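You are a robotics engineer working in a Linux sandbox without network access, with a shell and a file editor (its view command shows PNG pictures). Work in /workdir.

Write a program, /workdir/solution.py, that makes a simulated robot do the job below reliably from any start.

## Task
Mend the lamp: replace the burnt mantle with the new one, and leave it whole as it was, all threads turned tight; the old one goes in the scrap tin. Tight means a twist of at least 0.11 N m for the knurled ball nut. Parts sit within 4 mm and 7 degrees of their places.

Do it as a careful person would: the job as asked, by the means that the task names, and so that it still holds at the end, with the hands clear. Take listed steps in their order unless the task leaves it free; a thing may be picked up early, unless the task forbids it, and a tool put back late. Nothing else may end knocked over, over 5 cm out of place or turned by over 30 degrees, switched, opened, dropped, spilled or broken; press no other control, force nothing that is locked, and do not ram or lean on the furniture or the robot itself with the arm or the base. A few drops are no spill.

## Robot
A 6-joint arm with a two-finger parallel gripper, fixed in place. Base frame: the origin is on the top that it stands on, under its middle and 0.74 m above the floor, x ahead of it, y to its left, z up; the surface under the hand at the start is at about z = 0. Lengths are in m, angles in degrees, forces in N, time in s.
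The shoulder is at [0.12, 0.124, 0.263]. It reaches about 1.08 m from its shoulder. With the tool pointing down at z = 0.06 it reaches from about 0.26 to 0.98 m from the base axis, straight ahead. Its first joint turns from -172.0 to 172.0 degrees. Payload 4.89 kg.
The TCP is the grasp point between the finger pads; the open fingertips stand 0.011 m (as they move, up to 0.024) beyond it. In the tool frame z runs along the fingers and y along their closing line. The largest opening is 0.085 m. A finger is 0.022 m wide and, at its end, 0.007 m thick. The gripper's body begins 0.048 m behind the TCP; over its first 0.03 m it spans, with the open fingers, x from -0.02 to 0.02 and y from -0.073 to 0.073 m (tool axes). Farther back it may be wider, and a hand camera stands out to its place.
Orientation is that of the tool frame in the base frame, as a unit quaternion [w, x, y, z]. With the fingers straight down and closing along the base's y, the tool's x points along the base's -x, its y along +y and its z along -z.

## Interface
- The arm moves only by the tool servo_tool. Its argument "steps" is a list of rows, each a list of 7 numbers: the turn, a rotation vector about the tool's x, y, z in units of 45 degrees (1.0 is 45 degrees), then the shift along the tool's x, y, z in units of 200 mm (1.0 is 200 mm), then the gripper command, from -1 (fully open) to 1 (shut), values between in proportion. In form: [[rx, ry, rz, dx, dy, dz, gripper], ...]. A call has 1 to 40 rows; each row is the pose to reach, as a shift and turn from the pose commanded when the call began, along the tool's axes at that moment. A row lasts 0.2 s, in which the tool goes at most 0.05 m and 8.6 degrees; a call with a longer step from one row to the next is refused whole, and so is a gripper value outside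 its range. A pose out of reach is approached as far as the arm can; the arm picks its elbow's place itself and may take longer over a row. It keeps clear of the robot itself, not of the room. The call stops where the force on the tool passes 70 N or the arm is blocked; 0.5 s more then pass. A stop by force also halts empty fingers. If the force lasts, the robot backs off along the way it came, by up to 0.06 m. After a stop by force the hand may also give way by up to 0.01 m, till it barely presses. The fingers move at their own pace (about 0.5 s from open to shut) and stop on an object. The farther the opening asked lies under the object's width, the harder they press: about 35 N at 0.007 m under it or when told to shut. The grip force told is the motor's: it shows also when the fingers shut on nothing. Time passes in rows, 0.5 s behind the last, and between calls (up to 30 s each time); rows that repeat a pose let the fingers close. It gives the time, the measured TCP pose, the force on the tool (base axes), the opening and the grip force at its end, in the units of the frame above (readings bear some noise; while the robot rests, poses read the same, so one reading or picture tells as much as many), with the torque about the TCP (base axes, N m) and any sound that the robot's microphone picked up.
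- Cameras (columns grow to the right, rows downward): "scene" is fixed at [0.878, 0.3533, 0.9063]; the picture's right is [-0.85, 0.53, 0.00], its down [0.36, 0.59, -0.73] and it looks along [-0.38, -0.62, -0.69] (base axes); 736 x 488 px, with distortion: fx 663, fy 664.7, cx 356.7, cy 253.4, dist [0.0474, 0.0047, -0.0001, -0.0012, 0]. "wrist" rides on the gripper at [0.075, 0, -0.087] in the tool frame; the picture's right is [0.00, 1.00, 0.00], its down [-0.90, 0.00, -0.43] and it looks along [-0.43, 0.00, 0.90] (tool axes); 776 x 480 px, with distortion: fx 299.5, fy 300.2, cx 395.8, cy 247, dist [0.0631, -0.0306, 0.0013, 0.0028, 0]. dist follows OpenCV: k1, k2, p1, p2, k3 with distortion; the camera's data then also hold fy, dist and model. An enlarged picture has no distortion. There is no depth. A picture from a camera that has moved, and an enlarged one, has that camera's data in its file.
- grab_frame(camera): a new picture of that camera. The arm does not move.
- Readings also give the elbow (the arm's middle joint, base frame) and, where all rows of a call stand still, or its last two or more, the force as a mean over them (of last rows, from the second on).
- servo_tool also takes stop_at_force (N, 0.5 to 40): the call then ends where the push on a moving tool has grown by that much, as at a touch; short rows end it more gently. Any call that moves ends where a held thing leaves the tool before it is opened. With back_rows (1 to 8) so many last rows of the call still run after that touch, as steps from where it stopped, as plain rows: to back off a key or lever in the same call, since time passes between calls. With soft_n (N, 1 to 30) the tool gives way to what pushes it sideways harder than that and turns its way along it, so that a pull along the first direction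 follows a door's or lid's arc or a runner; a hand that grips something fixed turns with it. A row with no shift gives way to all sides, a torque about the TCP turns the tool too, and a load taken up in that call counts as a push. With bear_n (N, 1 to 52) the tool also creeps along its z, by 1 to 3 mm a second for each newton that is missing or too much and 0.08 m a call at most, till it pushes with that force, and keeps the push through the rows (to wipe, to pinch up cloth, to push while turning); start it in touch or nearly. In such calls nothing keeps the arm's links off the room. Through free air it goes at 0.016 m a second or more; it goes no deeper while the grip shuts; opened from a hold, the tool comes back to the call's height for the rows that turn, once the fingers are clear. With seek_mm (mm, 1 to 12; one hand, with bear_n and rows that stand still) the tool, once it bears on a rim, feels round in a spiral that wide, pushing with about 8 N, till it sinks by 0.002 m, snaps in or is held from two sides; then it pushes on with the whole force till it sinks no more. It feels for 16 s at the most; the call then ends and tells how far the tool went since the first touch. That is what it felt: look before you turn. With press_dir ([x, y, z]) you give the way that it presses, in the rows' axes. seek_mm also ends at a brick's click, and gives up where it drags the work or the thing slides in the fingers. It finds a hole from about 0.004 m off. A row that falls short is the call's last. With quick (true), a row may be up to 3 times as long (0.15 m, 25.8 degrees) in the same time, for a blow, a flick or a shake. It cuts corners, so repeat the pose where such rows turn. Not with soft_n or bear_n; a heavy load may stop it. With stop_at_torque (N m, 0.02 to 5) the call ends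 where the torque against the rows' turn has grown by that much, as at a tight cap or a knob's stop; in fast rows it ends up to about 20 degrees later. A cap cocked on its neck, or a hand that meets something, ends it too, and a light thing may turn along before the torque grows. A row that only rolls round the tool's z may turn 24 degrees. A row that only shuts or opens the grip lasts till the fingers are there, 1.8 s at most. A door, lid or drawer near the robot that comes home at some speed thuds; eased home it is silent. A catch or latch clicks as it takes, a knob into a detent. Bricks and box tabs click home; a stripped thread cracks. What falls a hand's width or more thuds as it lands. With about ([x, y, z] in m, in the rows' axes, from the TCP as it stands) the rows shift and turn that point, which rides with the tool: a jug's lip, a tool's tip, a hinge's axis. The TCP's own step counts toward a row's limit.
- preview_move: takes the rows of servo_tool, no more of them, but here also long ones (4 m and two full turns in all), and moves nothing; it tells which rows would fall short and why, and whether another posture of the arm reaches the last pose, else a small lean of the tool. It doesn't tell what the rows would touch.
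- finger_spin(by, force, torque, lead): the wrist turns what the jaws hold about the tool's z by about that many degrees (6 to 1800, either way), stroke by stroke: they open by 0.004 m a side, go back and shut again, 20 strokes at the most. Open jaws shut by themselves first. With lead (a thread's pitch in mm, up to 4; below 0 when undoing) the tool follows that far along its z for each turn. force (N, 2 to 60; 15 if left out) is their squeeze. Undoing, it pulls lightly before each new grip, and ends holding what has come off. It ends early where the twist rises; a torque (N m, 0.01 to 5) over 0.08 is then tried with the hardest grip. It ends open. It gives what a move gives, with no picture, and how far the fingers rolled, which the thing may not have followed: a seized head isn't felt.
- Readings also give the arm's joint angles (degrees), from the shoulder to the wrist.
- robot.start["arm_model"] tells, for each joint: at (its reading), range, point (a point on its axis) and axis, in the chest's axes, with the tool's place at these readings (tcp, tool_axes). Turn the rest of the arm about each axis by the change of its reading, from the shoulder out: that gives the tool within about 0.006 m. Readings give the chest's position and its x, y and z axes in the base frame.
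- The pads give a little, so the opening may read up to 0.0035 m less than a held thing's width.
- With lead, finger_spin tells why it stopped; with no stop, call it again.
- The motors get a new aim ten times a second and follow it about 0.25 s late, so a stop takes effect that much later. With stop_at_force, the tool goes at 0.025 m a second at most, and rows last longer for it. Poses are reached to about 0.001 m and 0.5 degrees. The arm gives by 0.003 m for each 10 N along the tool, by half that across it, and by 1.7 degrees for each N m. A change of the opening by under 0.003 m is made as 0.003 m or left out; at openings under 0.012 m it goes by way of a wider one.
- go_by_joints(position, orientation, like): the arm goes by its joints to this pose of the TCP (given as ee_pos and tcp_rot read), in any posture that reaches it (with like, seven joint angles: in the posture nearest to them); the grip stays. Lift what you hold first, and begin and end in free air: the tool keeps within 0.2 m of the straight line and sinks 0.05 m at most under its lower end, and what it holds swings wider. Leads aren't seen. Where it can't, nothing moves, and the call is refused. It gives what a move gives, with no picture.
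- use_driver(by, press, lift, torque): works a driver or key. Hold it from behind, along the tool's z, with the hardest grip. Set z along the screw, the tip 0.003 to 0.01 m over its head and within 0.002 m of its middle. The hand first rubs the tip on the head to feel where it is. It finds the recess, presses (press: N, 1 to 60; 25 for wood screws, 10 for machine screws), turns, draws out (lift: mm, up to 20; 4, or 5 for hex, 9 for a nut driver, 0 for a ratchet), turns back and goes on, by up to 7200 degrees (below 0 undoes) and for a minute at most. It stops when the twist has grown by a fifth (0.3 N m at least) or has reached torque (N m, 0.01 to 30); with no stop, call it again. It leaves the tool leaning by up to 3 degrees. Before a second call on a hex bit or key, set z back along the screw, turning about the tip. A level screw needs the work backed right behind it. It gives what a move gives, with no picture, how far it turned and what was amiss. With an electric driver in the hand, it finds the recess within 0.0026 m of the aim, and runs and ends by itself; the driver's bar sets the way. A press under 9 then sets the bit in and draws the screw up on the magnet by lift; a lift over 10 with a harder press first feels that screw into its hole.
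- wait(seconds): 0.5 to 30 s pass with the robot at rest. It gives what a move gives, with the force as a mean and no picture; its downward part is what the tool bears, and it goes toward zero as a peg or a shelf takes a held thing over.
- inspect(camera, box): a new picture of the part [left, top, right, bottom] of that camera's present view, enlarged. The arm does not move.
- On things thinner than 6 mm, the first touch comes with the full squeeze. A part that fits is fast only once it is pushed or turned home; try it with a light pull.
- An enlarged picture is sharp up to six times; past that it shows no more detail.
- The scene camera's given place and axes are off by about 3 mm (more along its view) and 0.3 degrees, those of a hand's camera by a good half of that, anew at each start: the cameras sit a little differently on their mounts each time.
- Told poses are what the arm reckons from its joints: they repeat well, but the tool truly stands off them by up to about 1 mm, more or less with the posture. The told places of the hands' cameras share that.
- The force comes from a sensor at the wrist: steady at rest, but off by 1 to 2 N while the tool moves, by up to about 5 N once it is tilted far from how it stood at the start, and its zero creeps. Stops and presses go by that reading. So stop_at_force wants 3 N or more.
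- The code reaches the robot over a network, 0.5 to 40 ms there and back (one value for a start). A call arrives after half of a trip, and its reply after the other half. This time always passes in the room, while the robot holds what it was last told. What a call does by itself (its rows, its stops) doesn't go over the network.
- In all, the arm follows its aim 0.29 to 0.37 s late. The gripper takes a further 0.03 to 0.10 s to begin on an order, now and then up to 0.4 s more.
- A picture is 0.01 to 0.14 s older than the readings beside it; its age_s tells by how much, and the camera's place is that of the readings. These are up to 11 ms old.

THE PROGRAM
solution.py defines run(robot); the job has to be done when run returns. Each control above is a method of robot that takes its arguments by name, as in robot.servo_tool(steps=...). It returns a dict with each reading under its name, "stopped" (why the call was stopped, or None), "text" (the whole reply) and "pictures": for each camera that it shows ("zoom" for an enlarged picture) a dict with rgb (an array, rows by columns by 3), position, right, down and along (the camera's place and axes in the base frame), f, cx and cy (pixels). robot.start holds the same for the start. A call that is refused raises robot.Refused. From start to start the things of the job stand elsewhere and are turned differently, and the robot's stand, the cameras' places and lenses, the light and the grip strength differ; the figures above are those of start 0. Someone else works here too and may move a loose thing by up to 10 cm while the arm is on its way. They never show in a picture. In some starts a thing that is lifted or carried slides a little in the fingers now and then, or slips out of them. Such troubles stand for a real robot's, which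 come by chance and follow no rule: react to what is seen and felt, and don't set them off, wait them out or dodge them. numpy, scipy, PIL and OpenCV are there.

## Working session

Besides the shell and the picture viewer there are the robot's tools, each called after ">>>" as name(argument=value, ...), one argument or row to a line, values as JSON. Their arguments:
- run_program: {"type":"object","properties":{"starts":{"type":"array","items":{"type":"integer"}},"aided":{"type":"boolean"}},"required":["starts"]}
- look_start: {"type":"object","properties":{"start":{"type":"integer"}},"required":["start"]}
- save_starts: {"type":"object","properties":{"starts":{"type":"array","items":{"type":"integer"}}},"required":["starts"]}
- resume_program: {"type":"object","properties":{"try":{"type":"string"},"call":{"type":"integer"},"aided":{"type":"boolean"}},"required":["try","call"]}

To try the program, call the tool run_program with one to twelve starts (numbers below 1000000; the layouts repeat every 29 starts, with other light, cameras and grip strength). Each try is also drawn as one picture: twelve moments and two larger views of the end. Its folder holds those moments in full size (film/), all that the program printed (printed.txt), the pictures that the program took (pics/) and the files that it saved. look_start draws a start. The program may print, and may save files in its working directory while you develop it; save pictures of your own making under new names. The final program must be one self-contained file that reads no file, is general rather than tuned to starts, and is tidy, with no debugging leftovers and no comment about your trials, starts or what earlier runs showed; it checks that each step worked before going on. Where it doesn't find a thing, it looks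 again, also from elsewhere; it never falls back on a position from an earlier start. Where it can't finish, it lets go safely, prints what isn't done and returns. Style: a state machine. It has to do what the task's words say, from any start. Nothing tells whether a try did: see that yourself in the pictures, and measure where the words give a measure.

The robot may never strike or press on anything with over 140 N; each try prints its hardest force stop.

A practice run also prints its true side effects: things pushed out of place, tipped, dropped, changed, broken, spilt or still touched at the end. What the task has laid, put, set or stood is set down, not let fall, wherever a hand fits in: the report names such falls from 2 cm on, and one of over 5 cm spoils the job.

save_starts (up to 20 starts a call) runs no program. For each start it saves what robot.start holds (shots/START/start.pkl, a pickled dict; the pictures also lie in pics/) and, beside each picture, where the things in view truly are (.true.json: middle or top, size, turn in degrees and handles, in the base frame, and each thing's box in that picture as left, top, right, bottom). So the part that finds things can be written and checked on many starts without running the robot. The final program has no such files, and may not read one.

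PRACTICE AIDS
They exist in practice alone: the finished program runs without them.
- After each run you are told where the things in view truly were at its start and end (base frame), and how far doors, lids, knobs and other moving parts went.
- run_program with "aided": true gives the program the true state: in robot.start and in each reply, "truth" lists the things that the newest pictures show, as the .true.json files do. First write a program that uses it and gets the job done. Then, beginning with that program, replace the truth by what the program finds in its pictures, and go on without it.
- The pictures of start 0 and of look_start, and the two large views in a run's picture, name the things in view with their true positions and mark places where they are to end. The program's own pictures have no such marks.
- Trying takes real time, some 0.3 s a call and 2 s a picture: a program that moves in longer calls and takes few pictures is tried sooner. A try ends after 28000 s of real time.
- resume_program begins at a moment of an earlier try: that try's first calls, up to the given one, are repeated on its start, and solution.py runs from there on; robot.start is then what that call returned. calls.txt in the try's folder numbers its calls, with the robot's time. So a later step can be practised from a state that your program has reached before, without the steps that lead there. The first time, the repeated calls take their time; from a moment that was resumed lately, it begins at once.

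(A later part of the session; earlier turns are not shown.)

```bash
cd /workdir && cat src/1_head.py src/2_parts.py src/3_vision.py
```

```text
"""Mend the camp lamp: take it apart, exchange the burnt mantle, and put it together again.

The job is a state machine (see Job). Each state looks for its part with the hand camera,
moves it under force guard and checks the outcome; a state that fails is entered anew.
Lengths are in m, angles in degrees, forces in N, places in the base frame.
"""
from dataclasses import dataclass, replace
from enum import Enum, auto
from functools import cached_property
from itertools import product

import cv2
import numpy as np
from scipy import ndimage
from scipy.optimize import least_squares
from scipy.spatial import cKDTree
from scipy.spatial.transform import Rotation

UP = np.array([0.0, 0.0, 1.0])
RING = np.array([[np.cos(a), np.sin(a), 0.0] for a in np.radians(np.arange(0, 360, 5))])


class Setback(Exception):
    """A step did not work out; its state may be tried again."""


def at_height(place, z):
    return np.array([place[0], place[1], z], float)


def bearing(degrees):
    return np.array([np.cos(np.radians(degrees)), np.sin(np.radians(degrees)), 0.0])


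def angle_of(vector):
    return float(np.degrees(np.arctan2(vector[1], vector[0])))


def wrap(degrees):
    return (degrees + 180.0) % 360.0 - 180.0


def apart(a, b):
    """Level distance between places."""
    return np.linalg.norm(np.asarray(a)[..., :2] - np.asarray(b)[..., :2], axis=-1)


def turn(rotation_vector):
    return Rotation.from_rotvec(rotation_vector).as_matrix()


def facing(heading):
    """Upright axes with x along heading."""
    return turn(UP * np.radians(heading))


def leaning(heading, lean):
    """Axes whose z leans from upright towards heading."""
    return facing(heading) @ turn([0.0, np.radians(lean), 0.0])


def tool_axes(heading, tilt=0.0):
    """Tool axes with the camera looking along heading and the fingers swung that way by tilt."""
    return leaning(heading, 180.0 - tilt)


def tip_reach(opening):
    """How far the fingertips stand beyond the TCP at this opening."""
    link = 0.057
    return 0.024 - link + np.sqrt(link ** 2 - (opening / 2 - 0.005) ** 2)


def profile(*rings_mm):
    """The rings (radius, height) of a turned body, given in mm."""
    return np.array(rings_mm, float) / 1000.0


# ---------------------------------------------------------------- the things of the job

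@dataclass(frozen=True, eq=False)
class Thing:
    name: str
    colour: str         # name of its mask in Colours
    outlines: tuple     # profiles whose outlines show from above; heights count from the foot
    radius: float
    height: float

    @property
    def core(self):
        """Points that show in its colour."""
        return np.concatenate([RING[::9] * 0.8 * r + UP * z for r, z in self.outlines[0][1:]])

    @property
    def small(self):
        return self.radius < 0.03


class Patch(Thing):
    """A thing that is found by its colour alone."""


@dataclass(frozen=True, eq=False)
class Part(Thing):
    seat: float         # height of its foot on the lamp
    entry: float        # height of its foot where it meets what guides it there
    grip: tuple         # place of the TCP from its foot: ahead, to the left, up
    width: float        # what the jaws read on it
    opening: float      # opening with which the jaws pass it
    tilt: float = 0.0   # swing of the hand that keeps it off the lamp's rod
    squeeze: float = 0.0    # opening asked for to hold it

    @property
    def bite(self):
        """How far the fingertips reach down over it."""
        return self.height + tip_reach(self.width) - self.grip[2]

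    def grip_place(self, foot, heading):
        return foot + facing(heading) @ self.grip


@dataclass(frozen=True, eq=False)
class Fallen:
    """A part that has fallen over."""
    patch: Thing        # what shows from afar, whichever way it lies
    outlines: tuple     # the first is its whole profile
    waist: float        # how far from its foot the pads take it
    leans: tuple = (90,)    # angles from upright at which it comes to rest
    underside: tuple = ()   # outlines that show when its foot points up
    least: float = 0.6      # support that a match needs
    jaws: Part = None       # how it is gripped, if not as when it stands

    def foot_height(self, lean):
        return np.max(self.outlines[0] @ [abs(np.sin(np.radians(lean))), -np.cos(np.radians(lean))])


MANTLE = profile((11.4, 0), (11.4, 14), (11.7, 24), (11.4, 34.5), (7, 43), (3.5, 45))
BALL = profile((6.9, 0), (11.4, 4.1), (11.4, 14.3), (7.9, 19.2), (2, 21.3))
BRIM = profile((72, 7), (72, 9))

NUT = Part("ball nut", "gold", (BALL,), 0.0115, 0.0213,
           seat=0.2305, entry=0.236, grip=(0, 0, 0.0265), width=0.0228, opening=0.036)
COVER = Part("rain cover", "grey", (profile((40, 0), (40, 1.5)), profile((12, 16.5))), 0.040, 0.0165,
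             seat=0.214, entry=0.236, grip=(0, 0, 0.0325), width=0.024, opening=0.040)
HOOD = Part("hood", "teal", (BRIM, profile((27, 33))), 0.072, 0.033,
            seat=0.181, entry=0.2195, grip=(0, 0, 0.0405), width=0.0535, opening=0.070)
GLOBE = Part("globe", "clear", (profile((51, 89.9), (51, 90)), profile((47.5, 90))), 0.051, 0.090,
             seat=0.098, entry=0.106, grip=(0.005, 0.049, 0.092), width=0.005, opening=0.020, tilt=-35)
BURNT, NEW = (Part(name, colour, (MANTLE,), 0.0115, 0.045, seat=0.116, entry=0.128, grip=(0, 0, 0.034),
                   width=0.0224, opening=0.036, tilt=12, squeeze=0.020)
              for name, colour in (("burnt mantle", "black"), ("new mantle", "pale")))
FALLEN = {
    NUT: Fallen(NUT, (BALL,), 0.010, (90, 126, 158, 180), (BALL[:1], profile((4.1, 0))), 0.83),
    HOOD: Fallen(Thing("hood", "teal", (profile((72, 24), (72, 26)), profile((44.5, 33))), 0.072, 0.033),
                 (profile((44.5, 0), (72, 7), (72, 9), (27, 33)),), -0.010, (180,), (profile((44.5, 0)),),
                 jaws=replace(HOOD, grip=(0, 0.043, 0), width=0.005, opening=0.020)),
    GLOBE: Fallen(Patch("glass", "glassy", (profile((51, 0), (51, 50), (25, 70)),), 0.065, 0.102),
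                  (profile((51, 0), (51, 90)), profile((47.5, 0), (47.5, 90))), 0.082),
    **{part: Fallen(Patch("mantle", part.colour, (profile((11, 0), (11, 12), (4, 20)),), 0.02, 0.023),
                    (MANTLE,), 0.016) for part in (BURNT, NEW)}}

TIN = Patch("scrap tin", "grey", (profile((50, 0), (50, 15), (30, 15), (10, 15)),), 0.065, 0.022)
CLOSED_LAMP = Thing("lamp", "teal", (BRIM + [0, HOOD.seat],), 0.072, 0.252)
OPEN_LAMP = Thing("lamp", "grey", (profile((56.5, 98), (57.5, 106)), profile((54.5, 106))), 0.066, 0.236)
PEG = Thing("peg", "gold", (profile((9.5, 114), (9.5, 116)), profile((3, 128))), 0.0095, 0.128)
LAMP_BULK = profile((66, 20), (66, 50), (62, 80), (58, 106), (36, 135), (36, 160), (3, 190), (3, 215), (3, 236))
GLOBE_FOOT = profile((47.5, 0))
PEG_OUT = 0.0245
PITCH = 0.001
TIN_FLOOR = 0.004


# ---------------------------------------------------------------- seeing

CAMERA_PLACE = np.array([0.0752, 0.0, -0.0877])
CAMERA_AXES = turn([0.0, np.radians(-25.5), 0.0]) @ np.array([[0, -1, 0], [1, 0, 0], [0, 0, 1]])
WOOD = np.array([165.0, 135.0, 100.0])


class View:
    """A picture with its camera; for the hand camera also with the tool's pose and opening."""

    def __init__(self, picture, tcp=None, opening=None, mount=np.zeros(6)):
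        self.rgb = cv2.GaussianBlur(picture["rgb"].astype(np.float32), (0, 0), 0.8)
        self.focal = np.array([picture["f"], picture.get("fy", picture["f"])])
        self.middle = np.array([picture["cx"], picture["cy"]])
        self.dist = np.array(picture.get("dist", np.zeros(5)), float)
        self.place = np.array(picture["position"], float)
        self.axes = np.stack([picture["right"], picture["down"], picture["along"]], axis=1)
        self.hidden = np.zeros(self.rgb.shape[:2], np.uint8)
        if tcp is not None:
            self.tcp, self.tool = np.array(tcp, float), self.axes @ CAMERA_AXES.T
            self.remount(mount)
            self.hide_fingers(opening)

    def remount(self, mount):
        """Apply the camera's shift and turn on its mount, given in the tool's axes."""
        self.place = self.tcp + self.tool @ (CAMERA_PLACE + mount[:3])
        self.axes = self.tool @ turn(mount[3:]) @ CAMERA_AXES

    def hide_fingers(self, opening):
        inner, tip = opening / 2 - 0.0005, tip_reach(opening)
        slices = [(0.012, inner, inner + 0.010, tip),
                  (0.013, inner, inner + 0.019, tip - 0.030),
                  (0.017, inner, inner + 0.040, tip - 0.047),
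                  (0.022, 0.0, 0.076, -0.070)]
        for side in (-1, 1):
            for pair in zip(slices, slices[1:]):
                corners = [(x, side * y, z) for half, near, far, z in pair
                           for x in (-half, half) for y in (near, far)]
                self.hide(self.tcp + np.array(corners) @ self.tool.T)

    def hide(self, points, margin=1):
        hull = cv2.convexHull(self.project(points).astype(np.int32))
        cv2.fillConvexPoly(self.hidden, hull, 1)
        cv2.polylines(self.hidden, [hull], True, 1, 2 * margin)

    @cached_property
    def colours(self):
        return Colours(self.rgb)

    def project(self, points):
        local = (np.asarray(points) - self.place) @ self.axes
        depth = np.maximum(local[..., 2], 1e-6)
        x, y = local[..., 0] / depth, local[..., 1] / depth
        k1, k2, p1, p2, _ = self.dist
        r2 = np.minimum(x * x + y * y, 2.8)
        scale = 1 + k1 * r2 + k2 * r2 * r2
        bent = [x * scale + 2 * p1 * x * y + p2 * (r2 + 2 * x * x),
                y * scale + 2 * p2 * x * y + p1 * (r2 + 2 * y * y)]
        return np.clip(np.stack(bent, axis=-1) * self.focal + self.middle, -5000, 5000)

    def sees(self, pixels):
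        rows, columns = self.hidden.shape
        inside = ((pixels >= 2) & (pixels <= [columns - 3, rows - 3])).all(axis=-1)
        return inside & (self.pick(self.hidden, pixels) == 0)

    @staticmethod
    def pick(image, pixels):
        column = np.clip(np.rint(pixels[..., 0]).astype(int), 0, image.shape[1] - 1)
        row = np.clip(np.rint(pixels[..., 1]).astype(int), 0, image.shape[0] - 1)
        return image[row, column]

    def share(self, colour, points):
        """The share of the visible ones of these points (last axis but one) that have this colour."""
        pixels = self.project(points)
        seen = self.sees(pixels)
        hits = (self.pick(getattr(self.colours, colour), pixels) & seen).sum(axis=-1)
        return hits / np.maximum(seen.sum(axis=-1), 0.3 * seen.shape[-1])

    def pixels_per_m(self, point):
        return self.focal[0] / max((point - self.place) @ self.axes[:, 2], 0.02)


class Colours:
    """Masks of a view's pixels by colour, judged against the wood that shows in it."""

    def __init__(self, rgb):
        rgb = cv2.GaussianBlur(rgb, (0, 0), 0.8) + 4.0
        red, green, blue = np.moveaxis(rgb, -1, 0)
        woody = (red > 1.25 * blue) & (red < 2.3 * blue) & (red > 1.06 * green) & (green > 60)
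        wood = np.median(rgb[woody], axis=0) if woody.mean() > 0.03 else WOOD
        warmth = np.log(red / blue) / np.log(wood[0] / wood[2])
        greenness = np.log(green / red * wood[0] / wood[1])
        self.light = green / wood[1]
        self.teal = (green > 1.25 * red) & (blue > 1.25 * red)
        self.gold = (warmth > 1.9) & (greenness < 0.08)
        self.wood = (warmth > 0.55) & (greenness < 0.12) & (self.light > 0.4) & ~self.gold
        self.grey = ~(self.teal | self.gold | self.wood)
        self.black = self.grey & (self.light < 0.48)
        self.pale = self.grey & (self.light > 0.6)
        self.clear = ~self.teal
        self.glassy = (greenness > 0.05) & (greenness < 0.16) & (self.light > 0.5)


@dataclass
class Match:
    place: np.ndarray       # of the thing's foot
    axes: np.ndarray
    support: float          # share of its visible outline that lies on edges
    points: np.ndarray      # those outline points, in its own frame
    normals: np.ndarray
    edges: np.ndarray       # the pixels of their edges

    @property
    def lean(self):
        return float(np.degrees(np.arccos(np.clip(self.axes[2, 2], -1, 1))))


def trace(view, rings, place, axes, count):
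    """Points round the outline of a turned body, in its own frame, and the normals in the view."""
    points = np.concatenate([RING * radius + UP * z for radius, z in rings])
    pixels = view.project(place + points @ axes.T)
    loop = cv2.convexHull(pixels.astype(np.float32), returnPoints=False)[:, 0]
    loop = np.append(loop, loop[0])
    sides = np.diff(pixels[loop], axis=0)
    lengths = np.linalg.norm(sides, axis=1) + 1e-9
    ends = np.cumsum(lengths)
    along = (np.arange(count) + 0.5) / count * ends[-1]
    k = np.searchsorted(ends, along)
    back = ((ends[k] - along) / lengths[k])[:, None]
    normals = sides[k][:, ::-1] * [1, -1] / lengths[k, None]
    return points[loop[k]] * back + points[loop[k + 1]] * (1 - back), normals


def trace_all(view, outlines, place, axes, count):
    traces = [trace(view, rings, place, axes, count) for rings in outlines]
    return np.concatenate([t[0] for t in traces]), np.concatenate([t[1] for t in traces])


def find_edges(view, pixels, normals, reach):
    """The offset along each normal of the best edge within reach pixels, and its strength."""
    offsets = np.arange(-reach - 1.5, reach + 1.6, 0.5)
    line = (pixels[:, None] + offsets[None, :, None] * normals[:, None]).astype(np.float32)
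    along = normals[:, None, ::-1].astype(np.float32) * np.float32([1.5, -1.5])
    colour = sum(cv2.remap(view.rgb, line + k * along, None, cv2.INTER_LINEAR) for k in (-1, 0, 1))
    slope = np.linalg.norm(colour[:, 4:] - colour[:, :-4], axis=-1) / 6
    offsets = offsets[2:-2]
    peak = np.zeros_like(slope)
    inner = slope[:, 1:-1]
    peak[:, 1:-1] = inner * ((inner >= slope[:, :-2]) & (inner >= slope[:, 2:]))
    best = np.argmax(np.sqrt(peak) * np.exp(-0.5 * (offsets / reach) ** 2), axis=1)
    best, rows = np.clip(best, 1, len(offsets) - 2), np.arange(len(best))
    before, here, after = (slope[rows, best + k] for k in (-1, 0, 1))
    fine = 0.25 * (after - before) / np.maximum(2 * here - before - after, 1e-3)
    return offsets[best] + np.clip(fine, -0.5, 0.5), peak[rows, best]


def fit(view, outlines, place, axes=np.eye(3), reach=0.003, shift=(0.01, 0.01, 0.0003), lean=(0, 0)):
    """Lay a turned body's outlines on the view's edges, starting within reach of its place.

    shift (along its axes) and lean (about its x and y) tell how far it may be from that pose.
    """
    spread = np.array([*shift, *np.radians(lean)])
    pose = np.zeros(5)
    scale = view.pixels_per_m(place + axes[:, 2] * outlines[0][-1][1])
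    tight = max(1.5, 0.0005 * scale)

    def posed(pose):
        values = pose * spread
        return place + axes @ values[:3], axes @ turn([values[3], values[4], 0.0])

    def pixels_of(points, pose):
        foot, frame = posed(pose)
        return view.project(foot + points @ frame.T)

    for span in np.geomspace(max(reach * scale, 2 * tight), 1.5 * tight, 6):
        points, normals = trace_all(view, outlines, *posed(pose), 120)
        pixels = pixels_of(points, pose)
        offsets, strength = find_edges(view, pixels, normals, span)
        visible = view.sees(pixels)
        found = visible & (strength > 1.5)
        edges = pixels + normals * offsets[:, None]
        slopes = np.stack([((pixels_of(points, pose + 1e-3 * step) - pixels) * normals).sum(1) / 1e-3
                           for step in np.eye(5)], axis=1)
        change = np.zeros(5)
        for _ in range(8):
            miss = offsets - slopes @ change
            weight = found / (1 + (miss / (0.25 * span)) ** 2) ** 2 / tight ** 2
            change = np.linalg.solve(slopes.T @ (slopes * weight[:, None]) + np.eye(5),
                                     slopes.T @ (weight * offsets) - pose)
        pose = pose + change
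    good = found & (np.abs(offsets - slopes @ change) < 0.8 * tight)
    support = good.sum() / max(visible.sum(), 0.3 * len(visible))
    return Match(*posed(pose), support, points[good], normals[good], edges[good])


def grid_round(centre, span, step):
    ticks = np.arange(-span, span + step / 2, step)
    x, y = np.meshgrid(ticks, ticks, indexing="ij")
    return np.asarray(centre) + np.stack([x, y, np.zeros_like(x)], axis=-1)


def peaks(places, scores, count, gap):
    """The places of the highest scores, at least gap apart."""
    places, scores, best = places.reshape(-1, 3), scores.ravel().copy(), []
    while len(best) < count and scores.max() > 0:
        best.append(places[np.argmax(scores)])
        scores[apart(places, best[-1]) < gap] = 0
    return best


def ring_guesses(view, thing, centre, span, count=4):
    """Places within span of centre at which the rings of a wide thing lie on edges."""
    step, votes = 0.001, 0.0
    for radius, z in (rings[-1] for rings in thing.outlines):
        size = int(round(radius / step)) + 3
        pixels = view.project(grid_round(centre + UP * z, span + size * step, step))
        level = cv2.remap(view.rgb, pixels.astype(np.float32), None, cv2.INTER_LINEAR)
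        level = cv2.GaussianBlur(level, (0, 0), 0.8)
        dx, dy = np.gradient(level, axis=(0, 1))
        swirl = ((dx + 1j * dy) ** 2).sum(axis=-1)
        swirl = swirl / (np.abs(swirl) + 6.0) * view.sees(pixels)
        x, y = np.mgrid[-size:size + 1, -size:size + 1]
        band = np.exp(-0.5 * ((np.hypot(x, y) - radius / step) / 0.8) ** 2)
        kernel = band / band.sum() * np.exp(2j * np.arctan2(y, x))
        vote = sum(cv2.filter2D(side(swirl).astype(np.float32), -1, side(kernel))
                   for side in (np.real, np.imag))
        votes = votes + vote[size:-size, size:-size]
    return peaks(grid_round(centre, span, step), votes, count, 0.004)


def colour_guesses(views, thing, centre, span):
    """Places within span of centre at which a patch of the thing's colour shows amid the table."""
    places = grid_round(centre, span, max(span / 120, 0.0015))
    feet, scores = places[..., None, :], 0.0
    surround = RING[::6] * (thing.radius + 0.022) + UP * thing.height / 2
    for view in views:
        patch = view.share(thing.colour, feet + thing.core)
        amid = 1 - view.share(thing.colour, feet + surround)
        scores = scores + patch * amid * (0.5 + 0.5 * view.share("wood", feet + surround))
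        scores = scores - 0.5 * view.share("wood", feet + thing.core)
    scores = ndimage.gaussian_filter(scores, thing.radius / 6 / apart(places[0, 0], places[0, 1]))
    return peaks(places, scores - 0.3, 3, 2 * thing.radius)


def best_match(view, thing, matches, least=0.6):
    """The best of those matches that have both the thing's outline and its colour, or None."""
    sound = [match for match in matches if match.support > least
             and view.share(thing.colour, match.place + thing.core @ match.axes.T) > 0.5]
    return max(sound, key=lambda match: len(match.points) * (2 - 1 / match.support), default=None)


def guesses_for(view, thing, centre, span):
    if thing.small or isinstance(thing, Patch):
        return colour_guesses([view], thing, centre, span)
    return ring_guesses(view, thing, centre, span)


def standing(view, thing, centre, span, rough=False):
    """Matches of a thing that stands within span of centre; rough allows for a poor view."""
    reaches = (0.003,) if thing.small else (0.0012, 0.0035) if rough else (0.0012,)
    return [fit(view, thing.outlines, guess, reach=reach, shift=(0.01, 0.01, 0.004 if rough else 0.0003))
            for guess, reach in product(guesses_for(view, thing, centre, span), reaches)]


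def lying(view, part, centre, span):
    """Matches of a part that has fallen over within span of centre."""
    form, matches = FALLEN[part], []
    guesses = guesses_for(view, form.patch, centre, span)[:1]
    guesses += [centre] if guesses and apart(guesses[0], centre) > 0.004 else []
    poses = [(azimuth, lean) for lean in form.leans for azimuth in range(0, 360, 20 if lean < 180 else 360)]
    for guess, (azimuth, lean) in product(guesses, poses):
        axes = leaning(azimuth, lean)
        foot = at_height(guess - axes[:, 2] * part.height / 2, form.foot_height(lean))
        shift, swing = np.where(np.abs(axes[2]) > 0.8, 0.0005, 0.01), (8 if lean < 180 else 1, 1)
        for outlines, reach in ((form.outlines[:1], part.height / 6),
                                (form.outlines + form.underside * (lean > 100), part.height / 20)):
            match = fit(view, outlines, foot, axes, reach, shift, swing)
            foot, axes = match.place, match.axes
        matches.append(match)
    return [match for match in matches if match.support > form.least]


def spot(view, thing, centre, span, rough=False):
    """The place of an upright thing within span of centre, or None."""
    if isinstance(thing, Patch):
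        return next(iter(guesses_for(view, thing, centre, span)), None)
    match = best_match(view, thing, standing(view, thing, centre, span, rough), 0.5 if rough else 0.6)
    return match and at_height(match.place, centre[2])


def lamp_likeness(view, places):
    """How well the colours of a whole lamp show at these places, from 0 to 1."""
    places, ring = places[..., None, :], RING[::6]
    hood = view.share("teal", places + ring * 0.062 + UP * 0.190)
    cover = view.share("grey", places + ring * 0.028 + UP * 0.219)
    nut = view.share("gold", places + ring[::2] * 0.006 + UP * 0.243)
    tank = view.share("teal", places + ring * 0.050 + UP * 0.030)
    beside = view.share("teal", places + ring * 0.100 + UP * 0.215)
    return (2 * hood + cover + nut + tank - beside) / 5


def calibrate(groups):
    """The camera's shift and turn on its mount, from groups of (view, match) of one standing thing."""
    spread = np.array([0.002] * 3 + [np.radians(0.25)] * 3)

    def misses(values):
        mount, parts = values[:6] * spread, [values[:6]]
        for group, offset in zip(groups, values[6:].reshape(-1, 3)):
            foot = at_height(group[0][1].place, 0.0) + offset * [0.003, 0.003, 0.0004]
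            parts.append(offset)
            for view, match in group:
                view.remount(mount)
                pixels = view.project(foot + match.points)
                parts.append(((pixels - match.edges) * match.normals).sum(axis=1))
        return np.concatenate(parts)

    solution = least_squares(misses, np.zeros(6 + 3 * len(groups)), loss="soft_l1", f_scale=2.0)
    misses(solution.x)
    return solution.x[:6] * spread
```

```bash
cd /workdir && cat src/4_table.py src/5_arm.py
```

```text
@dataclass(frozen=True)
class Wall:
    azimuth: float = 0.0
    distance: float = 9.0

    def gap(self, points):
        return self.distance - points @ bearing(self.azimuth)


class Table:
    """What the views show of the table round the lamp: its bare top and what stands on it."""

    CELL = 0.01
    LEVELS = UP * np.arange(0.02, 0.29, 0.03)[:, None]

    def __init__(self, lamp):
        self.lamp = lamp
        self.cells = grid_round(lamp, 0.7, self.CELL)
        self.seen, self.wood, self.top, self.taken = np.zeros((4, *self.cells.shape[:2]), bool)
        self.air = np.zeros((*self.seen.shape, len(self.LEVELS)), bool)

    def add(self, view):
        wood = ndimage.binary_opening(view.colours.wood, np.ones((5, 5)))
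        pixels = view.project(self.cells)
        seen = view.sees(pixels)
        self.seen |= seen
        self.wood |= seen & view.pick(wood, pixels)
        self.top |= seen & view.pick(self.top_in(view, wood), pixels)
        self.taken[seen] = ~view.pick(wood, pixels)[seen]
        pixels = view.project(self.cells[..., None, :] + self.LEVELS)
        self.air |= view.sees(pixels) & view.pick(wood, pixels)

    def top_in(self, view, wood):
        """The wood that joins the lamp's surroundings with no edge between, unlike the floor."""
        shade = cv2.GaussianBlur(np.log(view.colours.light), (0, 0), 1.0)
        plain = wood & (np.hypot(*np.gradient(shade)) < 0.02)
        regions, _ = ndimage.label(ndimage.binary_opening(plain, np.ones((9, 9))))
        pixels = view.project(self.lamp + RING * 0.15)
        votes = np.bincount(view.pick(regions, pixels)[view.sees(pixels)], minlength=1)
        votes[0] = 0
        return np.isin(regions, np.flatnonzero(votes >= 6))

    def wall(self):
        """The wall behind the table: a long and near edge of the wood past which no more wood shows."""
        wood, other = self.cells[self.wood], self.cells[self.seen & ~self.wood]
        best, wall = 0, Wall()
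        for azimuth in np.arange(-180, 180, 2.5):
            edge = Wall(azimuth, np.percentile(wood @ bearing(azimuth), 99.7))
            length = min((edge.gap(wood) < 0.03).sum(), (np.abs(edge.gap(other) + 0.025) < 0.025).sum())
            score = (length - 60) / max(edge.gap(self.lamp), 0.1) ** 2
            if score > best and edge.distance > 0.3:
                best, wall = score, edge
        return wall

    def forbid(self, place):
        self.top &= apart(self.cells, place) > 0.03

    def is_amid(self, place, radius):
        """Whether the table's top shows round this place."""
        ring = np.abs(apart(self.cells, place) - radius) < self.CELL
        return ring.any() and self.top[ring].mean() > 0.4

    def room(self):
        """For each cell, the distance to the table's edge or the nearest thing, of old or of late."""
        top = ndimage.binary_closing(self.top, np.ones((2, 2)))
        return tuple(ndimage.distance_transform_edt(free) * self.CELL for free in (top, top & ~self.taken))

    def clutter(self, known, wall):
        """Points that may lie in tall things other than the known ones (pairs of foot and radius)."""
        covered = self.seen & ~self.wood & (wall.gap(self.cells) > 0)
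        for foot, radius in known:
            covered &= apart(self.cells, foot) > radius + 0.04
        covered = ndimage.binary_opening(covered, np.ones((4, 4)))
        near = ndimage.binary_dilation(covered, iterations=2)
        return (self.cells[..., None, :] + self.LEVELS)[near[..., None] & ~self.air]


# ---------------------------------------------------------------- moving

SHOULDER = np.array([0.06, 0.0, 0.263])
UPPER_ARM, FOREARM = 0.425, 0.392
HAND_BALLS = np.array([(0, 0.015, -0.005, 0.018), (0, -0.015, -0.005, 0.018), (0, 0.04, -0.055, 0.03),
                       (0, -0.04, -0.055, 0.03), (0.08, 0, -0.102, 0.032), (0, 0, -0.11, 0.055),
                       (0, 0, -0.17, 0.045), (0, 0, -0.242, 0.06)])
OVER_ALL = 0.295    # nothing on the table stands higher
LOOK_HEIGHT = 0.31
SURVEY_HEIGHT = 0.46
OWN_STAND = (np.zeros(3), 0.23)     # the robot keeps clear of this by itself


def between(start, end, share):
    """A place on the way from start to end that leads round the shoulder."""
    first, last = angle_of(start - SHOULDER), angle_of(end - SHOULDER)
    span = apart(start, SHOULDER) * (1 - share) + apart(end, SHOULDER) * share
    place = SHOULDER + bearing(first + share * wrap(last - first)) * span
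    return at_height(place, start[2] * (1 - share) + end[2] * share)


class Posture:
    """The arm for tool poses at some places: balls round its links, its roll joint, its reach."""

    def __init__(self, places, heading, tilt, wall=Wall()):
        axes, places = tool_axes(heading, tilt), np.atleast_2d(places)
        hand = places[:, None] + HAND_BALLS[:, :3] @ axes.T
        wrist = hand[:, -1]
        out, span = wrist - SHOULDER, apart(wrist, SHOULDER)
        swing = np.arctan2(out[:, 1], out[:, 0]) - np.arcsin(np.minimum(0.134 / span, 1))
        left = np.column_stack([-np.sin(swing), np.cos(swing), np.zeros_like(swing)])
        back = np.cross(left, axes[:, 2])
        back /= np.linalg.norm(back, axis=1, keepdims=True)
        knuckle = wrist + 0.1 * back
        end = knuckle - 0.127 * left
        stretch = np.linalg.norm(end - SHOULDER, axis=1, keepdims=True)
        along = (end - SHOULDER) / stretch
        run = (UPPER_ARM ** 2 - FOREARM ** 2 + stretch ** 2) / (2 * stretch)
        rise = np.sqrt(np.maximum(UPPER_ARM ** 2 - run ** 2, 0))
        elbow = SHOULDER + run * along + rise * np.cross(along, left)
        links = [knuckle, (knuckle + end) / 2] + [end + (elbow - end) * k / 6 for k in range(6)]
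        self.centres = np.concatenate([hand, np.stack(links, axis=1)], axis=1)
        self.radii = np.append(HAND_BALLS[:, 3], [0.06] * 3 + [0.05] * 5)
        self.roll = np.degrees(np.arctan2(np.cross(back, axes[:, 0]) @ axes[:, 2], back @ axes[:, 0]))
        self.wall_gap = (wall.gap(self.centres) - self.radii).min(axis=1)
        self.sound = ((span > 0.2) & (stretch[:, 0] < 0.805) & (np.abs(self.roll) < 168)
                      & (self.wall_gap > 0.02) & (self.centres[:, 2:, 2] > self.radii[2:]).all(axis=1))
        self.cramp = np.maximum(0.29 - span, 0)
        outward = self.cramp - np.maximum(stretch[:, 0] - 0.795, 0) * 1.2
        self.relief = (np.cross(left, UP) * outward[:, None]
                       + bearing(wall.azimuth) * np.minimum(self.wall_gap - 0.03, 0)[:, None])


class Righting:
    """A grip on a fallen part from which a swing of the hand, forth or back, turns it up by an angle."""

    def __init__(self, part, foot, azimuth, lean, angle, forth):
        form, axis, swing = FALLEN[part], leaning(azimuth, lean)[:, 2], angle if forth else -angle
        self.jaws, self.angle = form.jaws or part, angle
        self.heading = azimuth if forth else azimuth + 180
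        self.tilt = -swing / 2 - (np.copysign(7, swing) if part is GLOBE else 7)
        self.axes = leaning(self.heading, swing)
        leans, tilts = np.array([lean, lean - angle]), np.radians([self.tilt, self.tilt + swing])
        heights = [form.foot_height(a) + form.waist * np.cos(np.radians(a)) for a in leans]
        bite = min(0.012, *((heights - 0.011 * np.abs(np.sin(tilts)) - 0.0015) / np.cos(tilts)))
        waist, reach = foot + axis * form.waist, tip_reach(self.jaws.width)
        self.foot = waist - self.axes[:, 2] * heights[1]
        self.place = waist + tool_axes(self.heading, self.tilt) @ [0, self.jaws.grip[1], bite - reach]
        self.approach = self.place + (axis if part is GLOBE else UP) * 0.03

    @property
    def pose(self):
        return self.place, self.heading, self.tilt

    @classmethod
    def ways(cls, part, lie):
        """The grips that suit this match.

        By an angle of 0 the part is only fetched to a better place. The hood is turned just past
        the point from which it tips over to upright.
        """
        foot, axis, lean = lie.place, lie.axes[:, 2], lie.lean
        if part is GLOBE:
            grips = [(foot, angle_of(axis), 90, 90), (foot + axis * part.height, angle_of(-axis), 90, 90)]
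        else:
            azimuths = range(0, 360, 30) if lean > 170 else [angle_of(axis)]
            angles = [110] if part is HOOD else [lean if lean < 100 else lean - 90, 0]
            grips = [(foot, azimuth, lean, angle) for azimuth, angle in product(azimuths, angles)]
        return [cls(part, *grip, forth) for grip, forth in product(grips, (True, False))]


class Hold:
    """Where a part sits in the fingers: its foot and upright axes, in the tool's axes."""

    def __init__(self, part, arm, foot, axes=None, jaws=None):
        self.part, self.jaws, self.seen = part, jaws or part, False
        self.balks = 0      # how often the part has met the table too early
        self.misses = 0     # how often it has not gone down to its seat
        self.offset = arm.axes.T @ (foot - arm.place)
        self.offset[1] = -self.jaws.grip[1]
        self.first_depth = self.offset[2]
        self.axes = arm.axes.T @ (facing(arm.heading) if axes is None else axes)

    def outline(self, tcp, tool):
        rings = np.concatenate(self.part.outlines)
        points = np.concatenate([RING[::3] * radius + UP * z for radius, z in rings])
        return tcp + (self.offset + points @ self.axes.T) @ tool.T

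    def watch(self, view):
        """Measure the hold in a view, first as it was, then as if the part had slid or swung."""
        outlines = self.part.outlines + ((GLOBE_FOOT,) if self.part is GLOBE else ())
        foot, axes = view.tcp + view.tool @ self.offset, view.tool @ self.axes
        match = fit(view, outlines, foot, axes, 0.0015, (0.001, 0.0003, 0.0003), (0.3, 0.3))
        if match.support < 0.75 or apart(match.place, foot) > 0.0012:
            pads, matches = view.tcp + view.tool[:, 2] * 0.015, []
            for slide, swing in product((0.0, 0.004, 0.008), (0, -6, 6)):
                swung = turn(view.tool[:, 1] * np.radians(swing))
                matches.append(fit(view, outlines, pads + swung @ (foot - pads) + view.tool[:, 2] * slide,
                                   swung @ axes, 0.003, (0.003, 0.0005, 0.003), (0.5, 3)))
            for match in matches:
                match.support -= 0.8 * np.linalg.norm(match.axes[:, 2] - axes[:, 2])
            match = best_match(view, self.part, matches)
        self.seen = match is not None
        if self.seen:
            self.offset = view.tool.T @ (match.place - view.tcp)
            self.axes = view.tool.T @ match.axes
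        if self.part is not GLOBE:
            view.hide(self.outline(view.tcp, view.tool), margin=6)

    @property
    def upright_tilt(self):
        """The hand's tilt at which the part stands upright."""
        return float(np.degrees(np.arctan2(-self.axes[0, 2], -self.axes[2, 2])))

    @property
    def is_sound(self):
        """Whether the part is seen to sit well enough in the fingers to be fitted."""
        lean, slide = abs(self.upright_tilt - self.part.tilt), self.offset[2] - self.first_depth
        if self.part is NUT and (lean > 4 or np.linalg.norm(self.offset[:2]) > 0.0015):
            return False
        return self.seen and lean <= 6 and slide < 0.4 * self.part.bite

    def pose_for(self, foot, heading):
        """The hand's place, heading and tilt at which the part stands on this foot."""
        return foot - tool_axes(heading, self.upright_tilt) @ self.offset, heading, self.upright_tilt


class Arm:
    """The robot's controls in the base frame; the tool's turn is given as heading and tilt."""

    def __init__(self, robot):
        self.robot, self.reading = robot, robot.start
        self.opening = robot.start["width"]
        self.mount = np.zeros(6)
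        self.wall = Wall()
        self.hold = None
        self.bumps = []     # places and headings at which something was in the hand's way

    @property
    def place(self):
        return np.array(self.reading["ee_pos"], float)

    @property
    def axes(self):
        return Rotation.from_quat(np.roll(self.reading["tcp_rot"], -1)).as_matrix()

    @property
    def heading(self):
        return wrap(angle_of(self.axes[:, 1]) - 90.0)

    @property
    def tilt(self):
        return float(np.degrees(np.arcsin(self.axes[:, 2] @ bearing(self.heading))))

    @property
    def roll_joint(self):
        return self.reading["joint angles"][-1]

    @property
    def travel_height(self):
        hang = np.hypot(*self.hold.offset[::2]) if self.hold else 0.0
        return max(OVER_ALL + hang, LOOK_HEIGHT)

    def steps(self, rows):
        jaws = float(np.clip(1 - 2 * self.opening / 0.085, -1, 1))
        return [[*(np.array(row) / [45, 45, 45, 0.2, 0.2, 0.2]).tolist(), jaws] for row in rows]

    def row_to(self, place, heading, tilt):
        spin = Rotation.from_matrix(self.axes.T @ tool_axes(heading, tilt)).as_rotvec(degrees=True)
        return np.concatenate([spin, self.axes.T @ (place - self.place)])

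    def swing_to(self, place, heading, tilt):
        """The change of heading, the short way or the long, that keeps the roll joint in its range."""
        swing = wrap(heading - self.heading)
        return swing + 360 * round((self.roll_joint - swing - Posture(place, heading, tilt).roll[0]) / 360)

    def meets_itself(self, place, heading, tilt):
        """Whether the arm would meet the robot's body in coming down on this pose."""
        rows = np.array([self.row_to(at_height(place, z), heading, tilt) for z in (LOOK_HEIGHT, place[2])])
        swing = self.swing_to(place, heading, tilt)
        if abs(swing) > 90 and swing * rows[0, 2] > 0:
            rows[:, :3] *= 1 - 360 / np.linalg.norm(rows[0, :3])
        return "body" in self.robot.preview_move(steps=self.steps(rows))["text"]

    def eased(self, place, heading, tilt):
        """A near place at the same height that is within reach and keeps the arm off the wall."""
        for _ in range(4):
            place = place + Posture(place, heading, tilt, self.wall).relief[0]
        return place

    def route(self, place, heading, tilt, step, ease):
        """Poses (x, y, z, heading, tilt) on the way to this one, a row apart."""
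        first = np.array([self.heading, self.tilt])
        change = np.array([self.swing_to(place, heading, tilt), tilt - self.tilt])
        poses = np.array([[*between(self.place, place, share), *(first + share * change)]
                          for share in np.linspace(0, 1, 21)])
        for pose in poses[1:-1] if ease else ():
            pose[:3] = self.eased(pose[:3], *pose[3:])
        legs = np.diff(poses, axis=0)
        rows = np.maximum(np.linalg.norm(legs[:, :3], axis=1) / step, np.linalg.norm(legs[:, 3:], axis=1) / 8)
        rows = np.append(0, np.cumsum(rows + 1e-9))
        marks = np.linspace(0, rows[-1], int(np.ceil(rows[-1])) + 1)[1:]
        return np.column_stack([np.interp(marks, rows, values) for values in poses.T])

    def servo(self, rows, **guard):
        """Run rows of a turn and a shift in the tool's axes; tells whether the guard stopped them."""
        self.reading = self.robot.servo_tool(steps=self.steps(rows), **guard)
        stop = self.reading["stopped"]
        if self.hold and not self.grips(self.hold.jaws):
            raise Setback("it left the fingers")
        if stop and (not guard or "blocked" in stop):
            raise Setback(f"the arm was stopped: {stop}")
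        return bool(stop)

    def rest(self, rows=2):
        self.servo([np.zeros(6)] * rows)

    def move(self, place, heading=None, tilt=None, step=0.04, force=None, ease=False):
        """Go to a pose; with force, stop at a touch and tell whether there was one."""
        poses = self.route(place, self.heading if heading is None else heading,
                           self.tilt if tilt is None else tilt, step, ease)
        most = 20 if np.ptp(poses[:, 3]) > 150 else 39
        for leg in np.array_split(poses, int(np.ceil(len(poses) / most))):
            rows = [self.row_to(pose[:3], *pose[3:]) for pose in leg]
            if self.servo(rows + rows[-1:], **({"stop_at_force": force} if force else {})):
                return True
        if np.linalg.norm(self.place - place) > 0.006:
            raise Setback("the arm fell short of its aim")
        return False

    def rise(self, height=None):
        height = self.travel_height if height is None else height
        if self.place[2] < height - 0.003:
            self.move(at_height(self.place, height), step=0.03)

    def go(self, place, heading, tilt=0.0):
        """Cross to a place over all that stands about, and come down on it feeling the way."""
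        turning = np.hypot(wrap(heading - self.heading), tilt - self.tilt)
        if turning > 10 or apart(place, self.place) > 0.09:
            self.rise()
        level = max(place[2], min(self.place[2], self.travel_height))
        self.move(at_height(place, level), heading, tilt, ease=level > self.travel_height - 0.005)
        if level > place[2] + 0.002 and self.move(place, heading, tilt, step=0.015, force=6):
            self.bumps += [] if self.hold else [(place, heading)]
            raise Setback("something is in the hand's way")
        self.move(place, heading, tilt)

    def roll(self, degrees, sink=0.0, pace=23.0, **guard):
        """Turn about the tool's axis, clockwise from above; tells whether the guard stopped it."""
        count = max(int(np.ceil(abs(degrees) / pace)), 1)
        return self.servo([np.array([0, 0, degrees, 0, 0, sink]) * k / count
                           for k in range(1, count + 1)], **guard)

    def set_jaws(self, opening):
        if opening != self.opening:
            self.opening = opening
            self.rest()

    def grips(self, part):
        return abs(self.reading["width"] - part.width) < 0.0038 and self.reading["grip_force"] > 2

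    def grasp(self, part):
        self.set_jaws(part.squeeze)
        if part.squeeze and self.reading["grip_force"] < 12:
            self.set_jaws(part.squeeze - 0.003)
        if not self.grips(part):
            self.set_jaws(part.opening)
            raise Setback(f"the jaws did not close on the {part.name}")

    def release(self, part):
        self.hold = None
        self.set_jaws(part.opening)

    def loosen(self, part):
        if self.opening <= part.squeeze:
            self.set_jaws(part.opening)

    def feel(self, name, count):
        """The mean of several readings of the force or the torque, at rest."""
        values = []
        for _ in range(count):
            self.rest(1)
            values.append(self.reading[name])
        return np.mean(values, axis=0)

    def viewpoint(self, point, height, heading, tilt=0.0):
        """The pose at this height from which the camera sees point past the load, as far as in reach."""
        roll = Posture(point, heading, tilt).roll[0]
        heading += roll - np.clip(roll, -160, 160)
        above = np.radians(15 + 230 * (self.hold.part.radius if self.hold else 0.0))
        axes = tool_axes(heading, tilt)
        ray, camera = axes @ CAMERA_AXES @ [0, -np.sin(above), np.cos(above)], axes @ CAMERA_PLACE
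        place = point - camera - ray * (point[2] - height - camera[2]) / ray[2]
        high = self.eased(at_height(place, max(height, self.travel_height)), heading, tilt)
        return self.eased(at_height(high, height), heading, tilt), heading, tilt

    def look(self, points=None):
        """A view from the hand camera: the whole of it, or enlarged on these points and the load."""
        if points is None:
            picture = self.robot.grab_frame(camera="wrist")["pictures"]["wrist"]
        else:
            if self.hold:
                points = np.concatenate([points, self.hold.outline(self.place, self.axes)])
            picture = self.robot.inspect(camera="wrist", box=self.box_round(points))["pictures"]["zoom"]
        view = View(picture, self.place, self.reading["width"], self.mount)
        if self.hold:
            self.hold.watch(view)
        return view

    def box_round(self, points):
        lens = self.robot.start["pictures"]["wrist"]
        whole = np.array(lens["rgb"].shape[1::-1])
        local = ((points - self.place) @ self.axes - CAMERA_PLACE) @ CAMERA_AXES
        pixels = local[:, :2] / local[:, 2:] * lens["f"] + [lens["cx"], lens["cy"]]
        low, high = pixels.min(axis=0) - 12, pixels.max(axis=0) + 12
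        size = whole * np.clip(((high - low) / whole).max(), 0.2, 0.9)
        corner = np.clip((low + high - size) / 2, 0, whole - size)
        return [int(value) for value in (*corner, *(corner + size))]
```

```bash
cd /workdir && sed -n 1,340p src/6_job.py
```

```text
# ---------------------------------------------------------------- the job

class Site(Enum):
    TABLE = "set aside"
    TIN = "put in the scrap tin"
    LAMP = "fitted to the lamp"


class State(Enum):
    FIND_LAMP = auto()
    SURVEY = auto()
    LOCATE = auto()
    UNSCREW = auto()
    PICK = auto()
    RIGHT = auto()
    NUDGE = auto()
    PARK = auto()
    DISCARD = auto()
    SEAT = auto()
    SCREW = auto()
    NEXT_ORDER = auto()
    RECOVER = auto()
    GIVE_UP = auto()
    WITHDRAW = auto()
    END = auto()


ORDERS = ((NUT, Site.TABLE), (COVER, Site.TABLE), (HOOD, Site.TABLE), (GLOBE, Site.TABLE),
          (BURNT, Site.TIN), (NEW, Site.LAMP),
          (GLOBE, Site.LAMP), (HOOD, Site.LAMP), (COVER, Site.LAMP), (NUT, Site.LAMP))
STATES_PER_ORDER = 30
STROKE = 320.0
SHOVE = 0.09
TIGHT = 0.16    # N m; leaves a margin over the twist asked for
POKES = [np.zeros(3)] + [bearing(a) * r for r in (1.0, 2.0) for a in (0, 180, 60, 240, 120, 300)]


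class Job:
    """The state machine: each State is a method of the same name that returns the next State."""

    def __init__(self, robot):
        self.robot, self.arm = robot, Arm(robot)
        self.orders = list(ORDERS)
        self.states_left = STATES_PER_ORDER
        self.views = []
        self.table = None
        self.lamp = None        # foot of the lamp's axis
        self.trust = 0.0        # weight of the sightings that gave it; 0 if it is in doubt
        self.peg = None         # from there to the burnt mantle's peg
        self.places = {}        # feet of the things that are off the lamp
        self.turned = dict.fromkeys((COVER, HOOD, GLOBE), 0.0)
        self.homes = {}         # headings at which parts were taken off the lamp
        self.foot = None        # of the present part, as last seen
        self.lie = None         # its match if it has fallen over
        self.slipped = False    # it has left the fingers, and has not been taken up since
        self.upset = False      # something has fallen, so no part is taken to be upright
        self.tight = False

    def run(self):
        state = State.FIND_LAMP
        while state is not State.END:
            self.states_left -= 1
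            if self.states_left == 0:
                state = State.GIVE_UP
            try:
                state = getattr(self, state.name.lower())()
            except (Setback, self.robot.Refused) as setback:
                print(f"{state.name}, {self.part.name}: {setback}")
                self.note_loss()
                state = {State.GIVE_UP: State.WITHDRAW, State.WITHDRAW: State.END}.get(state, State.RECOVER)
        for part, site in self.orders:
            print(f"Not done: the {part.name} is not {site.value}.")
        if not self.orders:
            print("The lamp is mended and the burnt mantle is in the scrap tin.")

    @property
    def part(self):
        return (self.orders or ORDERS[-1:])[0][0]

    @property
    def goal(self):
        return self.orders[0][1]

    # -- states

    def find_lamp(self):
        """Find the lamp roughly, in the first pictures or else in a sweep over the arm's reach."""
        if not self.views:
            start = self.robot.start
            self.views = [View(start["pictures"]["scene"]),
                          View(start["pictures"]["wrist"], start["ee_pos"], start["width"])]
        else:
            azimuth = 45.0 * ((len(self.views) - 1) % 3 - 1)
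            self.views.append(self.overview(bearing(azimuth) * 0.65, azimuth))
        places = grid_round(np.zeros(3), 1.0, 0.01)
        scores = sum(lamp_likeness(view, places) for view in self.views)
        if scores.max() < 0.6:
            return State.FIND_LAMP
        self.lamp = peaks(places, scores, 1, 0.1)[0]
        self.map_table()
        return State.SURVEY

    def survey(self):
        """View the lamp and the table from opposite sides; that also calibrates the camera."""
        arm = self.arm
        arm.mount, sightings = np.zeros(6), []
        first = angle_of(self.lamp) + np.copysign(90, wrap(arm.heading - angle_of(self.lamp)))
        for heading, close in ((first, False), (first, True), (first + 180, True), (first + 180, False)):
            view = self.lamp_view(heading) if close else self.overview(self.lamp + UP * 0.15, heading)
            place = spot(view, CLOSED_LAMP, self.lamp, 0.13, rough=True)
            if place is None or (sightings and apart(place, self.lamp) > 0.012):
                raise Setback("the lamp is not where it seemed to be")
            self.lamp = place
            sightings.append((view, place))
        for parts, reach in (((HOOD,), 0.0035), ((HOOD, COVER, NUT), 0.002)):
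            arm.mount = calibrate([[(view, fit(view, (part.outlines[0] + [0, part.seat],), place, reach=reach,
                                               shift=(0.01, 0.01, 0.004))) for view, place in sightings]
                                   for part in parts])
            sightings = [(view, spot(view, CLOSED_LAMP, place, 0.01, rough=True)) for view, place in sightings]
            if any(place is None for _, place in sightings):
                raise Setback("the views of the lamp do not agree")
        self.lamp = np.mean([place for _, place in sightings[1:3]], axis=0)
        self.views += [sightings[0][0], sightings[3][0]]
        self.trust = 1.0
        self.map_table()
        for thing in (NEW, TIN):
            self.places[thing] = self.search(thing)
        self.states_left = STATES_PER_ORDER
        return State.LOCATE

    def locate(self):
        """See where the present part is, and choose what it needs."""
        part = self.part
        if not self.trust:
            self.see_lamp()
        looks = [self.see_on_table, self.see_on_lamp]
        for look in looks if part in self.places else looks[::-1]:
            self.foot = look(part)
            if self.foot is not None:
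                break
        else:
            raise Setback("it is nowhere to be seen")
        if look == self.see_on_table:
            self.places[part], self.tight = self.foot, False
            return State.RIGHT if self.lie else State.NEXT_ORDER if self.goal is Site.TABLE else State.PICK
        self.places.pop(part, None)
        seated = self.goal is Site.LAMP and abs(self.foot[2] - part.seat) < 0.0025
        if part is not NUT:
            return State.NEXT_ORDER if seated and not self.slipped else State.PICK
        if self.goal is Site.LAMP and not self.tight:
            return State.SCREW
        return State.NEXT_ORDER if seated else State.UNSCREW

    def unscrew(self):
        """Undo the nut stroke by stroke, till it follows a light pull."""
        arm, foot, lead = self.arm, self.foot, PITCH * STROKE / 360
        self.tight = False
        for _ in range(10):
            self.take_nut(foot, STROKE / 2)
            arm.roll(-STROKE, -lead)
            foot = foot + UP * lead
            hold = Hold(NUT, arm, foot)
            if foot[2] > NUT.entry - 2.5 * PITCH and self.comes_free():
                arm.hold = hold
                return State.PARK
        raise Setback("it does not come off")

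    def pick(self):
        """Grip the part and lift it clear of what guides it."""
        arm, part, foot = self.arm, self.part, self.foot
        heading = self.stance(part, foot)
        if heading is None:
            raise Setback("the arm has no room to get at it")
        arm.set_jaws(part.opening)
        arm.go(part.grip_place(foot, heading), heading, part.tilt)
        arm.grasp(part)
        arm.hold, start, self.slipped = Hold(part, arm, foot), arm.place, False
        self.homes.setdefault(part, heading)
        self.note_turn(part, -heading)
        lift = 0.01 if part in self.places else part.entry - part.seat + 0.01
        if arm.move(start + UP * lift, step=0.003, force=8):
            arm.move(start, step=0.003, force=8)
            self.let_go()
            raise Setback("it sticks")
        arm.rise()
        return {Site.TABLE: State.PARK, Site.TIN: State.DISCARD, Site.LAMP: State.SEAT}[self.goal]

    def right(self):
        """Take up a part that has fallen over, so that parking it turns it upright or towards that."""
        arm, part, obstacles = self.arm, self.part, self.obstacles((self.part,))
        ways = Righting.ways(part, self.lie)
        way = self.roomiest(ways, [way.pose for way in ways], [0.06 * (way.angle == 0) for way in ways],
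                            obstacles, -0.003 if part.small else -0.04)
        if way is None and part.small:
            return State.NUDGE
        if way is None:
            raise Setback("the arm has no room to get at it")
        arm.set_jaws(way.jaws.opening)
        arm.go(way.approach, way.heading, way.tilt)
        if arm.move(way.place, step=0.003, force=4) and np.linalg.norm(arm.place - way.place) > 0.005:
            arm.bumps.append((way.place, way.heading))
            arm.move(way.approach, step=0.005)
            raise Setback("something is in the hand's way")
        arm.grasp(way.jaws)
        arm.hold = Hold(part, arm, way.foot, way.axes, way.jaws)
        arm.rise()
        return State.PARK

    def nudge(self):
        """With shut fingers, push a small fallen part out from where it can't be gripped."""
        arm, part, lengthwise = self.arm, self.part, angle_of(self.lie.axes[:, 2])
        room, shoves, poses, costs = self.table.room()[1], [], [], []
        for by, side, tilt in product(range(0, 360, 30), (-90, 90), (-25, 0, 25)):
            way, heading = bearing(lengthwise + by), lengthwise + by + side
            tip = self.foot - way * (part.height / 2 + 0.018) + UP * (0.004 + 0.011 * abs(bearing(tilt)[1]))
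            poses.append((tip - tool_axes(heading, tilt)[:, 2] * tip_reach(0.0), heading, tilt))
            shoves.append((poses[-1], way * SHOVE))
            costs.append(0.01 * abs(bearing(by)[1])
                         - 0.2 * min(room.flat[np.argmin(apart(self.table.cells, self.foot + way * SHOVE))], 0.06))
        shove = self.roomiest(shoves, poses, costs, self.obstacles((part,)))
        if shove is None:
            raise Setback("the arm has no room to get at it")
        arm.set_jaws(0.0)
        arm.go(*shove[0])
        start = arm.place
        arm.move(start + shove[1], step=0.003, force=4)
        self.places[part] = at_height(self.foot + arm.place - start, 0.0)
        arm.rise()
        return State.LOCATE

    def park(self):
        """Stand the held part on a free patch of the table."""
        part = self.arm.hold.part
        foot, heading = self.parking_place(part)
        try:
            self.set_down(foot, heading)
        except Setback:
            self.table.forbid(foot)
            raise
        self.places[part] = foot
        view = self.overview(foot, heading)
        self.table.add(view)
        there = spot(view, part, foot, 0.01, rough=True) is not None
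        return State.NEXT_ORDER if there and self.goal is Site.TABLE and not self.slipped else State.LOCATE

    def discard(self):
        """Stand the burnt mantle in the tin."""
        tin = self.see_on_table(TIN)
        if tin is None:
            raise Setback("the scrap tin is nowhere to be seen")
        self.places[TIN] = tin
        self.set_down(tin + UP * TIN_FLOOR, self.arm.heading)
        self.places[BURNT] = tin
        view = self.table_view(TIN, tin)
        tin = spot(view, TIN, tin, 0.03)
        if tin is not None:
            patches = grid_round(tin + UP * 0.025, 0.021, 0.003)[..., None, :] + RING[::9] * 0.007
            if view.share("black", patches).max() > 0.9:
                return State.NEXT_ORDER
        return State.LOCATE

    def seat(self):
        """Look at the lamp and the hold, and lower the part to its seat."""
        arm, part = self.arm, self.part
        self.places.pop(part, None)
        view = self.see_lamp()
        if part is NEW and not self.note_peg(view, PEG):
            raise Setback("the bare peg is not to be seen")
        heading, hold = self.lamp_heading(), arm.hold
        if not hold.is_sound:
            raise Setback("it has slid too far in the fingers")
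        tilt = 0.0 if part is NUT else hold.upright_tilt
        if not self.lower_in(self.lamp + (self.peg if part is NEW else 0), heading, tilt):
            hold.misses += 1
            if hold.misses == 3:
                raise Setback("it does not go down to its seat")
            arm.rise()
            return State.SEAT
        if part is NUT:
            return State.SCREW
        self.let_go()
        return State.LOCATE

    def screw(self):
        """Run the nut down stroke by stroke and turn it tight."""
        arm, lead = self.arm, PITCH * STROKE / 360
        foot = at_height(self.lamp, (arm.place + arm.axes @ arm.hold.offset if arm.hold else self.foot)[2])
        for _ in range(9):
            hold = arm.hold
            if not hold:
                self.take_nut(foot, -STROKE / 2)
            pace = 9.0 if hold or foot[2] < NUT.seat + 2 * PITCH else 18.0
            before = arm.roll_joint
            stopped = arm.roll(STROKE, lead + (0.0005 if hold else 0.0), pace, stop_at_torque=0.07)
            foot[2] = max(foot[2] - PITCH * (arm.roll_joint - before) / 360, NUT.seat)
            if hold and self.comes_free():
                raise Setback("the thread did not take")
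            arm.hold = None
            if stopped and foot[2] < NUT.seat + 2.5 * PITCH and self.tighten(foot):
                self.tight = True
                arm.release(NUT)
                arm.rise()
                return State.LOCATE
        raise Setback("it does not come tight")

    def next_order(self):
        part, site = self.orders.pop(0)
        print(f"The {part.name} is {site.value}.")
        self.states_left, self.slipped = STATES_PER_ORDER, False
        return State.LOCATE if self.orders else State.WITHDRAW

    def recover(self):
        """Get the hand clear; a part that it still holds is stood on the table to be taken anew."""
        arm, self.trust = self.arm, 0.0
        if not arm.hold:
            arm.loosen(self.part)
        arm.rise()
        if TIN not in self.places:
            return State.FIND_LAMP
        return State.PARK if arm.hold else State.LOCATE

    def give_up(self):
        if self.arm.hold:
            self.set_down(*self.parking_place(self.arm.hold.part))
        return State.WITHDRAW

    def withdraw(self):
        arm = self.arm
        if arm.hold:
            arm.move(at_height(arm.place, 0.02), step=0.003, force=4)
            self.let_go()
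        arm.loosen(self.part)
        arm.rise(0.38)
        return State.END

    # -- looking

    def map_table(self):
        self.table = Table(self.lamp)
        for view in self.views:
```

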